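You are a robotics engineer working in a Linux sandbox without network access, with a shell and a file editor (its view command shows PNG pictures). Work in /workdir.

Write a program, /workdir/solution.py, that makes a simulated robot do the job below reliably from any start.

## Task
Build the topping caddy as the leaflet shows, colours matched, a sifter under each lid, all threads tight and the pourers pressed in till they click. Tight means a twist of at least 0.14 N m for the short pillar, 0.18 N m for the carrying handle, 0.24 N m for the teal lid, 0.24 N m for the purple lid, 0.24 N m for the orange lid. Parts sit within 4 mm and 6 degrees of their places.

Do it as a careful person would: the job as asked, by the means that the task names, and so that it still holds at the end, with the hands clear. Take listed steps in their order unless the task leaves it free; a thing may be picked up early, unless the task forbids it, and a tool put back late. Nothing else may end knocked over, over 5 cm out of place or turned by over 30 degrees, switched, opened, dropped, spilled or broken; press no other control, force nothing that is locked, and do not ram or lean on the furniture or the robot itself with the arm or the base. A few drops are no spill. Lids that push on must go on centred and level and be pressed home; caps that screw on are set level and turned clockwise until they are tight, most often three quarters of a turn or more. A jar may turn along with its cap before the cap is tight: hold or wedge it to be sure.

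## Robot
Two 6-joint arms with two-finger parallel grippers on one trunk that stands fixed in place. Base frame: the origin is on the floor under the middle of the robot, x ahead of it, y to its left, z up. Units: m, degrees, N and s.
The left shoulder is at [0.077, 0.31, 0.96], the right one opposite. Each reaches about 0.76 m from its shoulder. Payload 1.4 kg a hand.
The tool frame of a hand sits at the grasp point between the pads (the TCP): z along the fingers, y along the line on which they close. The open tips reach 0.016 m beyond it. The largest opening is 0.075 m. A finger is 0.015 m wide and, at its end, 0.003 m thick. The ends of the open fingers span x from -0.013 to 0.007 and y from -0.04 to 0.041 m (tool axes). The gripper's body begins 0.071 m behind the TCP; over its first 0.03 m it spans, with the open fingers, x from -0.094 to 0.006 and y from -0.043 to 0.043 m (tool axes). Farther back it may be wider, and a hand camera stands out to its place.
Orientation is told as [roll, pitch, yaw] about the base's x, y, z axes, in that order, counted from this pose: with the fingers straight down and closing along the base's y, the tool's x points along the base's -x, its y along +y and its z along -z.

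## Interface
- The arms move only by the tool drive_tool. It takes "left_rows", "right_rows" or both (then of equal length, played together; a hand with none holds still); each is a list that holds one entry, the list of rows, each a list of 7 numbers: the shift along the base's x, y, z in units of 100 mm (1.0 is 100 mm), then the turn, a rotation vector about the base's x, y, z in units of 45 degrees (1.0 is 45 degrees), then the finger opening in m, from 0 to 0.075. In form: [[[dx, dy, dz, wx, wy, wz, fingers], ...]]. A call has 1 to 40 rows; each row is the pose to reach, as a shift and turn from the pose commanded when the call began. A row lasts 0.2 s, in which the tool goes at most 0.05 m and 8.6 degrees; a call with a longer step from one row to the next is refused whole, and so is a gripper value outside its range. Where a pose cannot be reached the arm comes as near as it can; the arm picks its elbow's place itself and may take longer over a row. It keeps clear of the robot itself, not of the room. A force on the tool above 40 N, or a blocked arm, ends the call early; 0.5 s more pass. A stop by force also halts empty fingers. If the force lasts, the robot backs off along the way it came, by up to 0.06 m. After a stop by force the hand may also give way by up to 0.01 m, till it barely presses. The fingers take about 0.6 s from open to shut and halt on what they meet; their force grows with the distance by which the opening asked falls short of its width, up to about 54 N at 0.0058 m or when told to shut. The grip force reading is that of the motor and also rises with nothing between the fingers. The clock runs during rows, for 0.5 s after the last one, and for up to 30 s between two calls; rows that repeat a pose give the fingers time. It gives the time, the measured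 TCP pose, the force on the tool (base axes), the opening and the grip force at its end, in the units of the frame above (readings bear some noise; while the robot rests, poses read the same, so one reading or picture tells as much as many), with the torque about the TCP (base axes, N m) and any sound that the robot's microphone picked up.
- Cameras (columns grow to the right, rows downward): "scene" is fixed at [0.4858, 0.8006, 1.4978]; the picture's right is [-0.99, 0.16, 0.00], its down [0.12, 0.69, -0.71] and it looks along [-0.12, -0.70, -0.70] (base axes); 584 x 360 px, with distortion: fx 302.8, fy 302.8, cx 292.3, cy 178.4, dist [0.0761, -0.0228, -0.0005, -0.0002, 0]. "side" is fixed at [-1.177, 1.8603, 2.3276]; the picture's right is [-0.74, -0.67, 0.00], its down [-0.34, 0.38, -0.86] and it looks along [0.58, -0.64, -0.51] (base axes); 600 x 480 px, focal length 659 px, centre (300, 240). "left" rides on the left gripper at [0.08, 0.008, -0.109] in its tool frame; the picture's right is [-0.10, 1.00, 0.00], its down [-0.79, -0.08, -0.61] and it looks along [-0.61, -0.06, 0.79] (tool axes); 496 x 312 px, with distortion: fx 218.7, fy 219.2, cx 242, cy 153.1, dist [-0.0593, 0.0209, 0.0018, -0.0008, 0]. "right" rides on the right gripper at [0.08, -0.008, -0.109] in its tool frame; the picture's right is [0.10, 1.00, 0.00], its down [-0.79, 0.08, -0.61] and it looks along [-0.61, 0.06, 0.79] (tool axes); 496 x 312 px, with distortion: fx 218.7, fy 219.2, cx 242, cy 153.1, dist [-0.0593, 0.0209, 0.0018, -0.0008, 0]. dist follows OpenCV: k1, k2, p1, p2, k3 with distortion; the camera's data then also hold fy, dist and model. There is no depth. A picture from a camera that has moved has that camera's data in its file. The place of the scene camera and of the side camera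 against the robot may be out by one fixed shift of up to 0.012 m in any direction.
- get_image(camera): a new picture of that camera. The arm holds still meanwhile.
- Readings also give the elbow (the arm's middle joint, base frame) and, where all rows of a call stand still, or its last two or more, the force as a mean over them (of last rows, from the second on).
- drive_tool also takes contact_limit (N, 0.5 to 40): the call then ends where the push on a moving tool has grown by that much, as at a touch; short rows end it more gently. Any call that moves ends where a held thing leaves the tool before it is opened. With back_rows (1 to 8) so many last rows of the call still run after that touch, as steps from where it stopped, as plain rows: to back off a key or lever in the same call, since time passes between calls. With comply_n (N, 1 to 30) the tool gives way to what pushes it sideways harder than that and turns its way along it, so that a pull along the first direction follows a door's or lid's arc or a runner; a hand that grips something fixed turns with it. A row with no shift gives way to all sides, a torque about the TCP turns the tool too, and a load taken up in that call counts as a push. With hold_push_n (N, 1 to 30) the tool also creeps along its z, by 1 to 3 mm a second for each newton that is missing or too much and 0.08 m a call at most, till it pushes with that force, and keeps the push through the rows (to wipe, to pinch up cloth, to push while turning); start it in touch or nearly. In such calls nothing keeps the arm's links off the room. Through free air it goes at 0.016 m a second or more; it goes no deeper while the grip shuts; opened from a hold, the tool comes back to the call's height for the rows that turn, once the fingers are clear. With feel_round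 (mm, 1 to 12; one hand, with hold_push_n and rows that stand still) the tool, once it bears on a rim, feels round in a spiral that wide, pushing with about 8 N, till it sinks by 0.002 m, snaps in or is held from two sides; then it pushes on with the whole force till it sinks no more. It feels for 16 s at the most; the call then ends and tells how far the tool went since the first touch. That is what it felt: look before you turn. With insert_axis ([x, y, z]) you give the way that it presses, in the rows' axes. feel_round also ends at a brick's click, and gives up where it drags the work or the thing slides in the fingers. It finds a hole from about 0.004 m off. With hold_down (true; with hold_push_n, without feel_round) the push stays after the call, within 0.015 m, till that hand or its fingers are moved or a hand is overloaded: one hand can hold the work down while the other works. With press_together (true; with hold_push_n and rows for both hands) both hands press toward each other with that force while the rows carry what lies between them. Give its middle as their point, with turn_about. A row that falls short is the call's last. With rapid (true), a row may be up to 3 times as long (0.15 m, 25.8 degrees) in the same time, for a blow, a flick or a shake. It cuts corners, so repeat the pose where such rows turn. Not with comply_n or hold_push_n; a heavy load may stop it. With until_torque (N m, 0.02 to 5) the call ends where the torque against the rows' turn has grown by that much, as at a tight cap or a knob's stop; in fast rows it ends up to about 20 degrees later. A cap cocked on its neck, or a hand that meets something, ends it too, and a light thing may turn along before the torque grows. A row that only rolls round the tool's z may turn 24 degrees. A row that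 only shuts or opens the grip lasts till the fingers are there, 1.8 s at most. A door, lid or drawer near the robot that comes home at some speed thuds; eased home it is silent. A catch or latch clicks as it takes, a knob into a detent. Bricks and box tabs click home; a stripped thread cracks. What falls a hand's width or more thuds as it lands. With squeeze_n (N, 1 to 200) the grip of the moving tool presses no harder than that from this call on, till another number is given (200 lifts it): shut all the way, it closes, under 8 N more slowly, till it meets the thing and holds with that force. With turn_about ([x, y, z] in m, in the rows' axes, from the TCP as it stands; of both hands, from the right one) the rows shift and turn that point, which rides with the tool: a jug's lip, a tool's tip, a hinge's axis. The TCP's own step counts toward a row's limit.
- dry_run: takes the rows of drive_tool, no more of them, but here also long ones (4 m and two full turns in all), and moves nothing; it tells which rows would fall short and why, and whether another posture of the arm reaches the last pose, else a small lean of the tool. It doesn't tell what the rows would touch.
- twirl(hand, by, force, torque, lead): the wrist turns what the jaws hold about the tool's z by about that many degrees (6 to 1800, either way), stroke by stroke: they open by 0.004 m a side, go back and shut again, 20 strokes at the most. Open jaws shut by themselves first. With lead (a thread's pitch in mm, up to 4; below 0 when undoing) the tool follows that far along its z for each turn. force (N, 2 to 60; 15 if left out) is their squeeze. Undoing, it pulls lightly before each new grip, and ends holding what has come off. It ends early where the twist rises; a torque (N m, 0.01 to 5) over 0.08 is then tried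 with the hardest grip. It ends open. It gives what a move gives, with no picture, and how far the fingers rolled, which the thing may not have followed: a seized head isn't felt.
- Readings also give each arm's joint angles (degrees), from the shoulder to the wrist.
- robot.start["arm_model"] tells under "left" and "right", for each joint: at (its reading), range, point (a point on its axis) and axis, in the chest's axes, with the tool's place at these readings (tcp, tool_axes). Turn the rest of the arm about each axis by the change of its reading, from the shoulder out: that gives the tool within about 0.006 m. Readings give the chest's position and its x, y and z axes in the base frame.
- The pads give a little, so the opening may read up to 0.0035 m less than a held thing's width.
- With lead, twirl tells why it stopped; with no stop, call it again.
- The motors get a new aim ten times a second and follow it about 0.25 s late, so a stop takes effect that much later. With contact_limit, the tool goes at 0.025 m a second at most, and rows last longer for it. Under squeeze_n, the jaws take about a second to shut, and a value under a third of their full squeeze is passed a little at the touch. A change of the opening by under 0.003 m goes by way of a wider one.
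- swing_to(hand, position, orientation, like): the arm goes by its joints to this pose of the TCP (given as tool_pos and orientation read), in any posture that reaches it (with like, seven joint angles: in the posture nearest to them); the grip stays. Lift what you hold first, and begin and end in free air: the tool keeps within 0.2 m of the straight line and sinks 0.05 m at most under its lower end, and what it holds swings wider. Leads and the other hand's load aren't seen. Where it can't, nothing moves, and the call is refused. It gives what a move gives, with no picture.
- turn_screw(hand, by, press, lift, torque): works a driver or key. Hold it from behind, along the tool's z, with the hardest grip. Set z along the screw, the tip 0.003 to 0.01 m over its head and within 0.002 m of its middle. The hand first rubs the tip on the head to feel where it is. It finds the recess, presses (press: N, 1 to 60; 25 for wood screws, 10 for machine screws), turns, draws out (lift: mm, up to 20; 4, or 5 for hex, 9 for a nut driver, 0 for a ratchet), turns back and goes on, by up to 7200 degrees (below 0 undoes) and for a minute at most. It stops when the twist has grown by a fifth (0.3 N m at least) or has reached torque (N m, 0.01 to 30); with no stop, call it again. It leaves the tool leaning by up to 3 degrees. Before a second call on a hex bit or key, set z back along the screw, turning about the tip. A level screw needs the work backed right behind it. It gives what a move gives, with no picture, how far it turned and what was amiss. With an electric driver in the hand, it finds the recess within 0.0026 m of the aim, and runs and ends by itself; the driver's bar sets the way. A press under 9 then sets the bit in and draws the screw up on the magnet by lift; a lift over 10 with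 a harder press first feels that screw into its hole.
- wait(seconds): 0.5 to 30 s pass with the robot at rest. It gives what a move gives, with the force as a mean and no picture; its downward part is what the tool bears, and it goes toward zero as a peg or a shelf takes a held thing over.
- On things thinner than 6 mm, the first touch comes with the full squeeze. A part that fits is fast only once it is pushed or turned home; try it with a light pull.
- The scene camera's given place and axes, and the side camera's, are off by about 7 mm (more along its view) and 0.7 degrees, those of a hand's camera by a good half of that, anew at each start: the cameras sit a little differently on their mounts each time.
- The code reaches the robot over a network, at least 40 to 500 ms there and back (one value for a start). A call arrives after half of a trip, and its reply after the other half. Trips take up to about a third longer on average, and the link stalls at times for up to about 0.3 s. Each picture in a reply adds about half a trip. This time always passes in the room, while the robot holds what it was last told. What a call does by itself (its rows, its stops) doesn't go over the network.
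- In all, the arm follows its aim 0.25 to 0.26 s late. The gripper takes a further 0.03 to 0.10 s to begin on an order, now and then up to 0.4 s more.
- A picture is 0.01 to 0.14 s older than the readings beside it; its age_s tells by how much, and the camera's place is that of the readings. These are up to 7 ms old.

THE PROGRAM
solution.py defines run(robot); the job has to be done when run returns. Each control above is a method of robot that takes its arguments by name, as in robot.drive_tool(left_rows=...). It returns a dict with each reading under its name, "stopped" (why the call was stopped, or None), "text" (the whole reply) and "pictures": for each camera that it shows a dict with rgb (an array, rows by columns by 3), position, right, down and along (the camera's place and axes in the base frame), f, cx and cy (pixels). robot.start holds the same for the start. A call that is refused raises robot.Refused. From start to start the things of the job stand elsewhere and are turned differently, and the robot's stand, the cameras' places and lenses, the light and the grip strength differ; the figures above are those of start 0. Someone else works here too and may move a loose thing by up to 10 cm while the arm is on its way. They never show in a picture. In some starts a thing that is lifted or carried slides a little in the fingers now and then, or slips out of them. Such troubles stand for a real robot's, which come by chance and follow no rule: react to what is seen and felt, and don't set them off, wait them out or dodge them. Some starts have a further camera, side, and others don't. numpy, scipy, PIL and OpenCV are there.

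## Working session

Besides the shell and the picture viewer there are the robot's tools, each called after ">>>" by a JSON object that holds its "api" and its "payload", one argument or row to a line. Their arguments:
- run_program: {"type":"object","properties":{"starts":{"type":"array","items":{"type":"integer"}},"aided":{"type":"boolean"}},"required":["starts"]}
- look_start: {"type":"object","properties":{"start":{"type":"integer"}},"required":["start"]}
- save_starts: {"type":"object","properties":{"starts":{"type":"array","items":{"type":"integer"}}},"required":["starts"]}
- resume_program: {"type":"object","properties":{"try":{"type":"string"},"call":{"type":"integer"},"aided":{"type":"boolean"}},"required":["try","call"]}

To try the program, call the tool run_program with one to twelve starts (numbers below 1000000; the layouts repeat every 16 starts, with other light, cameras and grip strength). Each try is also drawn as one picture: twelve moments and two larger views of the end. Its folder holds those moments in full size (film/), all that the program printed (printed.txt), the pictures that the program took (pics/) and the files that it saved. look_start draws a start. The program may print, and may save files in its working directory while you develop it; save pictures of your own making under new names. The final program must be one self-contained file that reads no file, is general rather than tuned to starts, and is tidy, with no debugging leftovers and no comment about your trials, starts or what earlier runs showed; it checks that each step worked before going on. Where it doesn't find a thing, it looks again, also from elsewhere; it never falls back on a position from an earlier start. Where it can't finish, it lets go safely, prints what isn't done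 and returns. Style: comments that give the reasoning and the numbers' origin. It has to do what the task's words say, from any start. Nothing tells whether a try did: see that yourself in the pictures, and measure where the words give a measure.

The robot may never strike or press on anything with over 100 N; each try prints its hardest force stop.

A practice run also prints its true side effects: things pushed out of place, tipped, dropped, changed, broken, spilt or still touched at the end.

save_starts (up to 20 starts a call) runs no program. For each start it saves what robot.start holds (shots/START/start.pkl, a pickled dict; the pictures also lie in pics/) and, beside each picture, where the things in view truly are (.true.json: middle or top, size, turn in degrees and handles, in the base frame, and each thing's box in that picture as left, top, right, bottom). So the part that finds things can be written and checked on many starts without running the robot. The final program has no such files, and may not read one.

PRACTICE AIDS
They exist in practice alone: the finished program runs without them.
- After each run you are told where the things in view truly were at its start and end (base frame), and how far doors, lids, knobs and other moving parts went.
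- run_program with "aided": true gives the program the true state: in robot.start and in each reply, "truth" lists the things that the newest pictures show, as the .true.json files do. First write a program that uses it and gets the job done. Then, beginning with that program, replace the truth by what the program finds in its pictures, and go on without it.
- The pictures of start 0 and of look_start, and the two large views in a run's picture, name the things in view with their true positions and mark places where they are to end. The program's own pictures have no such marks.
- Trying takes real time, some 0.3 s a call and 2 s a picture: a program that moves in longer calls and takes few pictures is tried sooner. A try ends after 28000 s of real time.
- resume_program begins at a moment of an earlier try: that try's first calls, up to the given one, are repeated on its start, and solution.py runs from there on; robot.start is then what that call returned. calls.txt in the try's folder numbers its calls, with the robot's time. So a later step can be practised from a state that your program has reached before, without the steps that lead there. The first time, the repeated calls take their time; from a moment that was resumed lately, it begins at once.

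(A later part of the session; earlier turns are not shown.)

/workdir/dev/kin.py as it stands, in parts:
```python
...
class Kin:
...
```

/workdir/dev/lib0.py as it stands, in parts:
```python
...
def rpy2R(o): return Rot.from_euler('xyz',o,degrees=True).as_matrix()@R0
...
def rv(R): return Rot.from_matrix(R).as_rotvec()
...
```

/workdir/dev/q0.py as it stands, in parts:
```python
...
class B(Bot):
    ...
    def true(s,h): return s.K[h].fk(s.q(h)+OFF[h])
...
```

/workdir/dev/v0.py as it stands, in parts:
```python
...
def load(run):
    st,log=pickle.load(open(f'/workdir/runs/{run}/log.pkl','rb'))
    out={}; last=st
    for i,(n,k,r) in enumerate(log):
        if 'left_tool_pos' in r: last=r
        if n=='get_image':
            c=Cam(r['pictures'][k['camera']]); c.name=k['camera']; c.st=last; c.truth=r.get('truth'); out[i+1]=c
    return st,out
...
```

View /workdir/v/a.png

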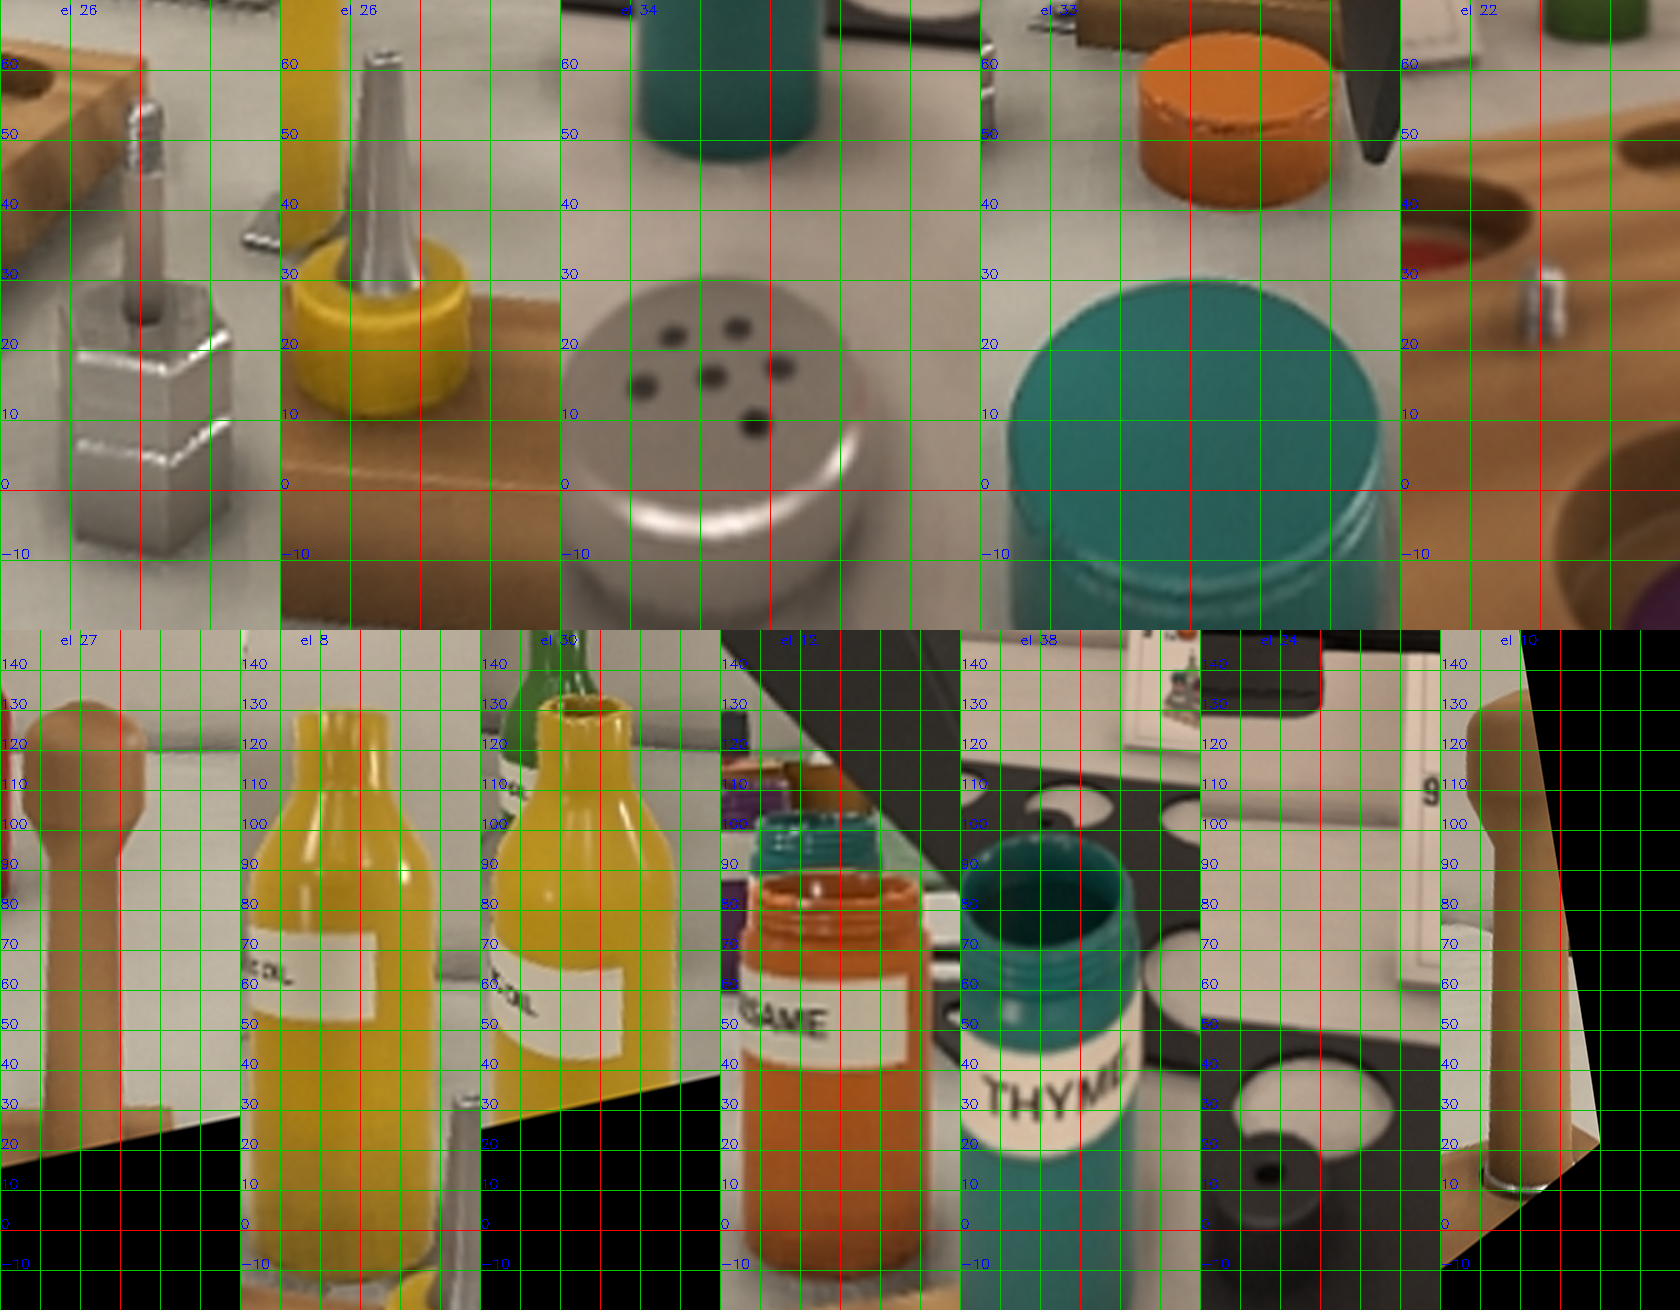

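```bash
mkdir -p /workdir/src; cd /workdir/src; cat > a_math.py <<'E'
"""Builds the topping caddy with two soft arms and their hand cameras."""
import cv2
import numpy as np
from scipy.spatial import ConvexHull

MM = 0.001
DEG = np.pi / 180
TABLE = 0.74                                # height of the bench top
X, Y, Z = np.eye(3)
FINGERS_DOWN = np.diag([-1.0, 1.0, -1.0])   # tool axes at orientation [0, 0, 0]


# ------------------------------------------------------------------ geometry

def length(v):
    return float(np.linalg.norm(v))


def unit(v):
    return v / (np.linalg.norm(v, axis=-1, keepdims=True) + 1e-12)


def skew(v):
    return np.array([[0, -v[2], v[1]], [v[2], 0, -v[0]], [-v[1], v[0], 0]])


def rot(v):
    """Rotation matrix of a rotation vector."""
    return cv2.Rodrigues(np.array(v, float))[0]


def rotvec(R):
    v = np.array([R[2, 1] - R[1, 2], R[0, 2] - R[2, 0], R[1, 0] - R[0, 1]]) / 2
    sine, cosine = length(v), (np.trace(R) - 1) / 2
    if sine < 1e-6:
        return v if cosine > 0 else cv2.Rodrigues(np.array(R))[0].ravel()
    return v * np.arctan2(sine, cosine) / sine


def squared_up(axes):
    """The rotation matrix nearest to three rounded axes."""
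    u, _, vt = np.linalg.svd(np.array(axes, float).T)
    return u @ vt


def pose(p=(0, 0, 0), R=np.eye(3)):
    T = np.eye(4)
    T[:3, :3], T[:3, 3] = R, p
    return T


def inverse(T):
    return pose(-T[:3, :3].T @ T[:3, 3], T[:3, :3].T)


def apply(T, points):
    return points @ T[:3, :3].T + T[:3, 3]


def nudged(T, d):
    """T shifted by d[:3] and turned about its own origin by d[3:], in its parent's axes."""
    return pose(T[:3, 3] + d[:3], rot(d[3:6]) @ T[:3, :3])


def shifted(T, v):
    return pose(T[:3, 3] + v, T[:3, :3])


def turned(T, point, w):
    """T turned by the rotation vector w about a point."""
    R = rot(w)
    return pose(point + R @ (T[:3, 3] - point), R @ T[:3, :3])


def difference(A, B):
    """The nudge that takes B to A."""
    return np.concatenate([A[:3, 3] - B[:3, 3], rotvec(A[:3, :3] @ B[:3, :3].T)])


def lever(arm):
    """Carries a nudge over to a point that lies `arm` away on the same body."""
    M = np.eye(6)
    M[:3, 3:] = -skew(arm)
    return M


def both(R):
    return np.kron(np.eye(2), R)


def yaw_of(T):
    return np.arctan2(T[1, 0], T[0, 0])


def tilt_of(T):
    return np.arccos(np.clip(T[2, 2], -1, 1))


def wrap(angle, period=2 * np.pi):
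    return (angle + period / 2) % period - period / 2


def upright(p, yaw=0.0):
    return pose(p, rot(Z * yaw))


def hand_pose(p, heading, lean):
    """Tool pose with a level closing line, the fingers leaning from straight down toward `heading`."""
    return pose(p, rot(Z * heading) @ rot(-Y * lean) @ FINGERS_DOWN)


def spread(across, along, tilt, spin):
    """Standard deviations of a pose, from mm and degrees, with z as its axis."""
    return np.array([across * MM, across * MM, along * MM, tilt * DEG, tilt * DEG, spin * DEG])

E
cat > b_shapes.py <<'E'

# -------------------------------------------------------------------- shapes
# A solid answers two questions in its own frame: how far points are from it, and whether it
# lies between an eye and those points. It also lists the edges that an eye sees of it, each
# as (points, tangents, outward directions, material on the inner side).

EDGE_STEP = 2.0 * MM    # about 3 pixels at grasping distance, so that samples are independent


def circle(centre, radius):
    a = np.linspace(0, 2 * np.pi, max(8, int(2 * np.pi * radius / EDGE_STEP)), endpoint=False)
    out = np.stack([np.cos(a), np.sin(a), 0 * a], 1)
    return centre + radius * out, np.stack([-out[:, 1], out[:, 0], 0 * a], 1), out


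def line(a, b, outward, step=EDGE_STEP):
    n = max(1, round(length(b - a) / step))
    t = (np.arange(n)[:, None] + 0.5) / n
    return a + t * (b - a), np.tile(unit(b - a), (n, 1)), np.tile(outward, (n, 1))


class Lathe:
    """A solid of revolution: (radius, height, material up to the next point) in mm, bottom to top."""

    def __init__(self, *profile):
        self.rz = np.array([p[:2] for p in profile], float) * MM
        self.material = [p[2] if len(p) > 2 else None for p in profile]
        step = unit(np.diff(self.rz, axis=0))
        self.normal = np.stack([step[:, 1], -step[:, 0]], 1)
        rising = step[:, 1] > 0.01
        self.r0, self.z0 = self.rz[:-1][rising].T
        self.r1, self.z1 = self.rz[1:][rising].T

    def distance(self, P):
        r, z = np.hypot(P[:, :1], P[:, 1:2]), P[:, 2:]
        slope = (self.r1 - self.r0) / (self.z1 - self.z0)
        side = (r - self.r0 - slope * (np.clip(z, self.z0, self.z1) - self.z0)) / np.hypot(1, slope)
        end = np.maximum(self.z0 - z, z - self.z1)
        return np.where((side > 0) & (end > 0), np.hypot(side, end), np.maximum(side, end)).min(1)

    def hides(self, eye, P, grow):
        d = P - eye
        dz = np.where(np.abs(d[:, 2:]) < 1e-6, 1e-6, d[:, 2:])
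        ta, tb = (self.z0 - grow - eye[2]) / dz, (self.z1 + grow - eye[2]) / dz
        lo, hi = np.maximum(np.minimum(ta, tb), 0), np.minimum(np.maximum(ta, tb), 1)
        slope = (self.r1 - self.r0) / (self.z1 - self.z0)
        r, dr = self.r0 + grow + slope * (eye[2] - self.z0), slope * dz
        # Along a ray, (distance from the axis)^2 - (the cone's radius)^2 is a parabola.
        a = (d[:, :2] ** 2).sum(1, keepdims=True) - dr ** 2
        b = d[:, :2] @ eye[:2, None] - r * dr
        c = eye[:2] @ eye[:2] - r ** 2
        least = np.min([a * t * t + 2 * b * t + c for t in (lo, hi, np.clip(-b / (a + 1e-12), lo, hi))], 0)
        return ((lo < hi) & (least < 0) & (self.z1 - self.z0 > -2 * grow)).any(1)

    def edges(self, eye):
        far, bearing = np.hypot(eye[0], eye[1]), np.arctan2(eye[1], eye[0])
        for i, (nr, nz) in enumerate(self.normal):
            (r, z), (r1, z1), material = self.rz[i], self.rz[i + 1], self.material[i]
            grazing = (nr * r - nz * (eye[2] - z)) / (nr * far + 1e-12)
            if material and nr > 0 and abs(grazing) < 1:
                for a in bearing + np.arccos(grazing) * np.array([-1, 1]):
                    out = np.array([np.cos(a), np.sin(a), 0])
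                    yield *line(r * out + z * Z, r1 * out + z1 * Z, nr * out + nz * Z), material
            mr, mz = self.normal[i - 1]
            if i and material and self.material[i - 1] and mr * nz - mz * nr > 0:
                P, T, out = circle(z * Z, r)
                below, above = mr * out + mz * Z, nr * out + nz * Z
                keep = (((eye - P) * below).sum(1) > 0) != (((eye - P) * above).sum(1) > 0)
                yield P[keep], T[keep], (below + above)[keep], material


class Prism:
    """An upright convex prism (corners counter-clockwise, mm), perhaps with round holes."""

    def __init__(self, corners, z0, z1, material, holes=(), bore=0.0, floor=None):
        self.corners = np.c_[np.array(corners) * MM, np.zeros(len(corners))]
        self.next = np.roll(self.corners, -1, 0)
        self.normal = np.cross(unit(self.next - self.corners), Z)
        self.offset = (self.normal * self.corners).sum(1)
        self.z0, self.z1, self.material = z0 * MM, z1 * MM, material
        self.holes, self.bore = np.array(holes).reshape(-1, 2), bore * MM
        self.floor = -1.0 if floor is None else floor * MM

    def outside(self, P):
        """Distance from the prism's outline, seen from above."""
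        d = (P @ self.normal.T - self.offset).max(1)
        if self.bore:
            inside = self.bore - np.linalg.norm(P[:, None, :2] - self.holes, axis=2).min(1)
            d = np.maximum(d, np.minimum(inside, P[:, 2] - self.floor))
        return d

    def distance(self, P):
        return np.maximum(self.outside(P), np.maximum(self.z0 - P[:, 2], P[:, 2] - self.z1))

    def hides(self, eye, P, grow):
        hidden = np.zeros(len(P), bool)
        for z in np.linspace(self.z0 - grow, self.z1 + grow, 4):
            t = (z - eye[2]) / (P[:, 2] - eye[2] + 1e-9)
            hidden |= (t > 0) & (t < 1) & (self.outside(eye + t[:, None] * (P - eye)) < grow)
        return hidden

    def edges(self, eye):
        front = self.normal @ eye > self.offset
        step = EDGE_STEP * (2 if self.bore else 1)
        for i, (a, b, n) in enumerate(zip(self.corners, self.next, self.normal)):
            if front[i] != front[i - 1]:
                yield *line(a + self.z0 * Z, a + self.z1 * Z, n + self.normal[i - 1]), self.material
            for z, up in ((self.z0, -1), (self.z1, 1)):
                # A block with blind pockets stands on the bench; shadow blurs its lower edges.
                if front[i] != (up * (eye[2] - z) > 0) and (up > 0 or self.floor < 0):
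                    yield *line(a + z * Z, b + z * Z, n + up * Z, step), self.material
        for hole in self.holes:
            for z, up in ((self.z0, -1), (self.z1, 1)):
                P, T, out = circle(np.r_[hole, z], self.bore)
                if self.floor < 0:
                    keep = (((P - eye) * out).sum(1) > 0) != (up * (eye[2] - z) > 0)
                    yield P[keep], T[keep], (up * Z - out)[keep], self.material
                elif up > 0:        # a pocket's wall is darker than the top, so the whole rim shows
                    yield P, T, -out, 'rim'


class Mark:
    """A flat round patch of colour (mm) that faces up."""

    def __init__(self, centre, radius, material):
        self.ring, self.material = circle(np.array(centre) * MM, radius * MM), material

    def distance(self, P):
        return np.ones(len(P))

    def hides(self, eye, P, grow):
        return np.zeros(len(P), bool)

    def edges(self, eye):
        up = eye - self.ring[0][0]
        if up[2] > 0.25 * length(up):       # at a flatter angle it melts into its surroundings
            yield *self.ring, self.material


class Hull:
    """The convex hull of some points (mm)."""

    def __init__(self, corners):
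        self.corners = np.array(corners, float) * MM
        hull = ConvexHull(self.corners)
        planes = np.unique(hull.equations.round(7), axis=0)
        self.normal, self.offset = planes[:, :3], -planes[:, 3]
        self.faces = self.corners[hull.simplices]

    def skin(self, step):
        """Points on the surface, about `step` apart."""
        points = []
        for a, b, c in self.faces:
            n = int(max(length(b - a), length(c - a), length(c - b)) / step * 2) + 1
            points += [a + (i * (b - a) + j * (c - a)) / n for i in range(n + 1) for j in range(n + 1 - i)]
        points = np.array(points)
        return np.vstack([self.corners, points[np.unique(np.round(points / step), axis=0, return_index=True)[1]]])

    def distance(self, P):
        return (P @ self.normal.T - self.offset).max(1)

    def hides(self, eye, P, grow):
        room, rate = self.offset + grow - self.normal @ eye, (P - eye) @ self.normal.T
        t = room / np.where(np.abs(rate) < 1e-9, 1e-9, rate)
        return np.where(rate < 0, t, 0).max(1).clip(0) < np.where(rate >= 0, t, 1).min(1).clip(None, 1)


def box(xs, ys, zs):
    return Hull([(x, y, z) for x in xs for y in ys for z in zs])


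class Shape:
    def __init__(self, kind, radius, height, material, solids, symmetry=None):
        self.kind, self.material, self.solids = kind, material, solids
        self.radius, self.height = radius * MM, height * MM
        self.symmetry = symmetry and symmetry * DEG     # None: the same all round
        self.size = np.hypot(self.radius, self.height / 2)

    def distance(self, P):
        return np.min([s.distance(P) for s in self.solids], 0)

    def hides(self, eye, P, grow):
        return np.any([s.hides(eye, P, grow) for s in self.solids], 0)

    def edges(self, eye):
        P, T, out, material = join([e for s in self.solids for e in s.edges(eye)])
        keep = ~self.hides(eye, P + 0.5 * MM * unit(out), -0.3 * MM)
        return P[keep], T[keep], out[keep], material[keep]


def join(edges):
    return (*(np.vstack([e[i] for e in edges]) for i in range(3)),
            np.concatenate([np.full(len(e[0]), MATERIALS.index(e[3])) for e in edges]))


# Sizes in mm, measured by fitting these models to close-up pictures of the parts.
OILS, SPICES = ('yellow', 'red', 'green'), ('orange', 'purple', 'teal')
MATERIALS = (*OILS, *SPICES, 'wood', 'rim', 'black', 'steel', 'hole')
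# The base's x runs along the two rows and its y from the shakers' row to the cruets' row.
POCKETS = {'green': (-78, 52), 'red': (0, 52), 'yellow': (78, 52),
           'teal': (-78, -52), 'purple': (0, -52), 'orange': (78, -52)}
BOARD = [(116, 88), (-116, 88), (-116, -88), (116, -88)]
HOLES = np.array(list(POCKETS.values())) * MM
BASE_TOP, POCKET_FLOOR, STUD_TOP = 22, 10, 34

BASE = Shape('base', 146, STUD_TOP, 'wood', [
    Prism(BOARD, 0, BASE_TOP, 'wood', HOLES, 24.8, POCKET_FLOOR),
    Lathe((3, BASE_TOP), (3, STUD_TOP)),
    *[Mark((*xy, 10.7), 17.8, colour) for colour, xy in POCKETS.items()]], 360)
PLATE = Shape('plate', 146, 22, 'black', [
    Prism(BOARD, 0, 4, 'black', HOLES, 26),
    Lathe((15, 4), (15, 22))], 180)
PILLAR = Shape('pillar', 13, 57, 'steel', [
    Prism([(13 * np.cos(a), 13 * np.sin(a)) for a in np.arange(6) * 60 * DEG], 0, 28, 'steel'),
    Lathe((3, 28, 'steel'), (3, 57, 'steel'), (0, 57))], 60)
HANDLE = Shape('handle', 16, 134, 'wood', [
    Lathe((0, 0), (12, 0), (12, 14), (9.5, 14, 'wood'), (9.5, 100, 'wood'), (16, 112, 'wood'), (16, 126, 'wood'),
          (9, 134, 'wood'), (0, 134))])
SIFTER = Shape('sifter', 21, 18, 'steel', [
    Lathe((0, 0), (17, 0), (17, 6, 'steel'), (21, 6, 'steel'), (21, 18, 'steel'), (0, 18)),
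    Mark((0, 0, 18), 2.3, 'hole')])


def cruet_shape(c):     # the label, from 55 to 80 mm, has no contrast against the bench
    return Shape('cruet', 23.5, 135, c, [
        Lathe((0, 0, c), (22, 0, c), (23.5, 2, c), (23.5, 55), (23.5, 80, c), (23.5, 92, c), (20, 103, c),
              (12, 116, c), (12, 135, c), (0, 135))])


def pourer_shape(c):
    return Shape('pourer', 13, 60, c, [
        Lathe((0, 0), (8, 0), (8, 14, c), (13, 14, c), (13, 26, c), (6.5, 26), (4, 33, 'steel'), (2.7, 60, 'steel'),
              (0, 60))])


def shaker_shape(c):
    return Shape('shaker', 23.5, 88, c, [
        Lathe((0, 0, c), (22, 0, c), (23.5, 2, c), (23.5, 42), (23.5, 66, c), (23.5, 74, c), (21.5, 76, c),
              (21.5, 88, c), (0, 88))])


def lid_shape(c):
    return Shape('lid', 26, 22, c, [Lathe((0, 0, c), (26, 0, c), (26, 20, c), (25, 22, c), (0, 22))])


# The gripper in its tool frame, measured in pictures taken by the other hand. A finger is told
# by its sections (z, x from, x to, y from, y to), with y counted outward from its pad.
FINGER = [(16, -6, 7, 0, 2.5), (-6, -24, 7.5, 0.5, 9), (-33, -46, 8, 2, 19), (-50, -93, 8, 3, 29), (-66, -93, 8, 3, 29)]
FINGER_HULLS = [Hull([(x, y, z) for z, x0, x1, y0, y1 in pair for x in (x0, x1) for y in (y0, y1)])
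                for pair in zip(FINGER, FINGER[1:])]
PALM_HULLS = [box((-94, 6), (-50, 50), (-86, -58)), box((-94, -14), (-30, 30), (-190, -86))]
CAMERA_HULL = box((66, 104), (-22, 22), (-136, -98))
# A finger's outline as its own camera sees it: up the slanted edge, round the tip, down the back.
FINGER_OUTLINE = np.array([(-40, 1.5, -26), (-24, 0.5, -6), (-6, 0, 16), (7, 0, 16), (7, 2.5, 16), (7.5, 9, -6),
                           (8, 17, -28)]) * MM

E
cd ../dev; cat > c0.py <<'E'
import pickle,numpy as np
from lib0 import *
for h in('left','right'):
    o=[]
    for s in range(16):
        st=pickle.load(open(f'/workdir/shots/{s}/start.pkl','rb')); p=st['pictures'][h]; R=rpy2R(st[h+'_orientation'])
        C=np.array([p['right'],p['down'],p['along']]).T
        o.append(np.r_[(p['position']-st[h+'_tool_pos'])@R*1e3,np.degrees(rv(R.T@C)),p['f'],p['cx'],p['cy'],p['dist'][0],st['chest position'],np.degrees(rv(np.array(st['chest axes']).T))])
    o=np.array(o); print(h,o.mean(0).round(3),'\n',o.std(0).round(3))
E
python3 c0.py
```

```text
left [ 8.01310e+01  7.68400e+00 -1.09645e+02 -2.84310e+01 -3.13630e+01
  9.17520e+01  2.18700e+02  2.42000e+02  1.53100e+02 -5.90000e-02
  0.00000e+00  0.00000e+00  9.60000e-01  0.00000e+00  0.00000e+00
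  4.00000e-03] 
 [0.715 0.596 0.489 0.069 0.036 0.07  0.    0.    0.    0.    0.    0.
 0.    0.    0.    0.009]
right [ 8.00100e+01 -7.76200e+00 -1.09397e+02 -3.05580e+01 -2.77100e+01
  8.10970e+01  2.18700e+02  2.42000e+02  1.53100e+02 -5.90000e-02
  0.00000e+00  0.00000e+00  9.60000e-01  0.00000e+00  0.00000e+00
  4.00000e-03] 
 [0.645 0.445 0.441 0.064 0.048 0.07  0.    0.    0.    0.    0.    0.
 0.    0.    0.    0.009]
```

```bash
cd /workdir/dev; cat > c1.py <<'E'
from v0 import *
from kin import Kin
np.set_printoptions(suppress=True,linewidth=200)
for run in('003_start0','004_start0'):
  st,C=load(run)
  for h in('left','right'):
    A=[];y=[];rr=[]
    for k,c in C.items():
        if c.name!=h: continue
        R=rpy2R(c.st[h+'_orientation']); A.append(np.c_[R,np.eye(3)]); y.append(c.p0-c.st[h+'_tool_pos']); rr.append(np.degrees(rv(R.T@c.R0)))
    A=np.vstack(A); y=np.hstack(y); x=np.linalg.lstsq(A,y,rcond=None)[0]; print(h,(x*1e3).round(2),((y-A@x)*1e3).std().round(3),np.mean(rr,0).round(3),np.std(rr,0).round(3))
    print('   start',((st['pictures'][h]['position']-st[h+'_tool_pos']-rpy2R(st[h+'_orientation'])@x[:3])*1e3).round(2), (np.array(st[h+'_tool_pos'])-Kin(st,h).p)*1e3)
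E
python3 c1.py
```

```text
left [  80.04    7.83 -109.17    0.84   -0.1     0.51] 0.163 [-28.393 -31.352  91.742] [0.059 0.046 0.038]
   start [0.82 0.1  0.52] [ 0.07916 -0.20896 -0.1    ]
right [  79.77   -7.6  -109.69   -0.45    0.14   -0.11] 0.162 [-30.516 -27.667  81.106] [0.036 0.028 0.037]
   start [-0.79  0.26 -0.12] [ 0.10816 -0.2004  -0.2    ]
left [  80.08    7.97 -109.08    0.9    -0.16    0.75] 0.09 [-28.436 -31.409  91.742] [0.046 0.072 0.056]
   start [ 0.86 -0.04  0.61] [ 0.07916 -0.20896 -0.1    ]
right [  79.03   -8.96 -110.05   -1.62    0.67   -0.83] 0.114 [-30.558 -27.661  81.142] [0.04  0.035 0.014]
   start [-1.53  1.61 -0.5 ] [ 0.10816 -0.2004  -0.2    ]
```

```bash
cd /workdir/dev; cat > c2.py <<'E'
import pickle,json,numpy as np,cv2,collections
np.set_printoptions(suppress=True,linewidth=200)
D=collections.defaultdict(list); W=[]
for s in range(16):
    st=pickle.load(open(f'/workdir/shots/{s}/start.pkl','rb'))
    for c in('left','right','scene'):
        im=st['pictures'][c]['rgb'].astype(np.float32); v=im.max(2); sat=1-im.min(2)/(v+1)
        m=(sat<.3)&(v>np.percentile(v,75)); w=np.median(im[m],0); W.append(w)
        n=cv2.GaussianBlur(im,(0,0),.7)/w; hsv=cv2.cvtColor(n,cv2.COLOR_RGB2HSV)
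        for t in json.load(open(f'/workdir/shots/{s}/pics/000_{c}.true.json'))['things']:
            if 'box' not in t: continue
            l,u,r,b=np.maximum(t['box'],0); x=hsv[u+2:b-2,l+2:r-2].reshape(-1,3)
            if len(x)<150: continue
            col=t['name'].split()[0]
            h0={'green':105,'red':0,'yellow':47,'teal':178,'purple':290,'orange':23,'caddy':30,'carrying':30}.get(col)
            if h0 is not None:
                x=x.copy(); x[:,0]=(x[:,0]-h0+180)%360-180; x=x[(abs(x[:,0])<(12 if h0<50 else 30))&(x[:,1]>.3)]; x[:,0]+=h0
            elif col=='guard': x=x[x[:,2]<.45]
            if len(x)>40: D[col].append(np.r_[np.median(x,0),np.percentile(x[:,0],[10,90]),np.percentile(x[:,2],[5,95])])
for k,v in D.items(): print(k,len(v),'\n',np.percentile(v,[3,50,97],axis=0).round(2))
print(np.percentile(W,[0,50,100],axis=0), np.percentile(np.array(W)/np.array(W)[:,1:2],[0,50,100],axis=0))
E
python3 c2.py
```

```text
caddy 48 
 [[29.37  0.42  0.79 26.15 30.85  0.39  0.9 ]
 [30.33  0.45  0.86 28.28 31.87  0.45  0.96]
 [31.49  0.48  0.9  29.5  33.15  0.5   1.03]]
guard 45 
 [[ 38.16   0.03   0.25  15.03 226.83   0.15   0.36]
 [227.14   0.04   0.29  33.77 287.39   0.22   0.4 ]
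 [243.47   0.07   0.36 215.25 334.1    0.27   0.43]]
green 43 
 [[ 89.53   0.43   0.37  79.    96.09   0.22   0.44]
 [ 97.23   0.5    0.46  91.94  99.75   0.34   0.54]
 [100.42   0.55   0.55  97.77 102.51   0.46   0.64]]
red 51 
 [[ 3.7   0.64  0.59  1.76  4.84  0.35  0.67]
 [ 4.81  0.7   0.68  3.58  7.23  0.51  0.78]
 [ 6.88  0.73  0.77  4.7  10.56  0.62  0.86]]
yellow 50 
 [[42.32  0.57  0.66 38.12 44.28  0.42  0.79]
 [44.43  0.73  0.83 42.52 45.66  0.6   0.97]
 [45.75  0.78  1.   44.03 47.11  0.74  1.1 ]]
teal 31 
 [[177.59   0.49   0.31 171.44 181.77   0.1    0.45]
 [181.52   0.53   0.42 178.32 183.72   0.15   0.55]
 [183.96   0.63   0.52 181.99 185.7    0.21   0.67]]
sifter 63 
 [[ 16.25   0.01   0.63   3.77  43.6    0.37   0.71]
 [229.34   0.03   0.8  121.32 267.79   0.55   0.91]
 [289.16   0.08   1.17 227.21 353.51   0.71   1.38]]
purple 32 
 [[288.2    0.39   0.22 285.82 291.54   0.07   0.41]
 [291.89   0.44   0.37 288.52 296.92   0.13   0.48]
 [297.6    0.62   0.44 291.46 309.24   0.16   0.56]]
orange 34 
 [[22.17  0.6   0.61 17.82 23.62  0.31  0.72]
 [23.32  0.73  0.75 20.63 24.74  0.38  0.91]
 [24.77  0.78  0.82 22.45 26.59  0.48  0.99]]
short 28 
 [[ 30.04   0.01   0.63   8.57  52.78   0.26   0.86]
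 [215.75   0.02   0.72  21.69 310.37   0.52   0.96]
 [261.96   0.08   0.8  219.34 346.97   0.58   1.21]]
carrying 26 
 [[28.27  0.42  0.58 26.36 29.75  0.34  0.7 ]
 [29.44  0.46  0.66 27.94 30.65  0.52  0.81]
 [30.76  0.52  0.75 29.23 32.22  0.63  0.89]]
[[121.  112.   98. ]
 [174.  163.  147.5]
 [218.  206.  187. ]] [[0.97927463 1.         0.81920904]
 [1.07407403 1.         0.90547767]
 [1.14960635 1.         0.96891195]]
```

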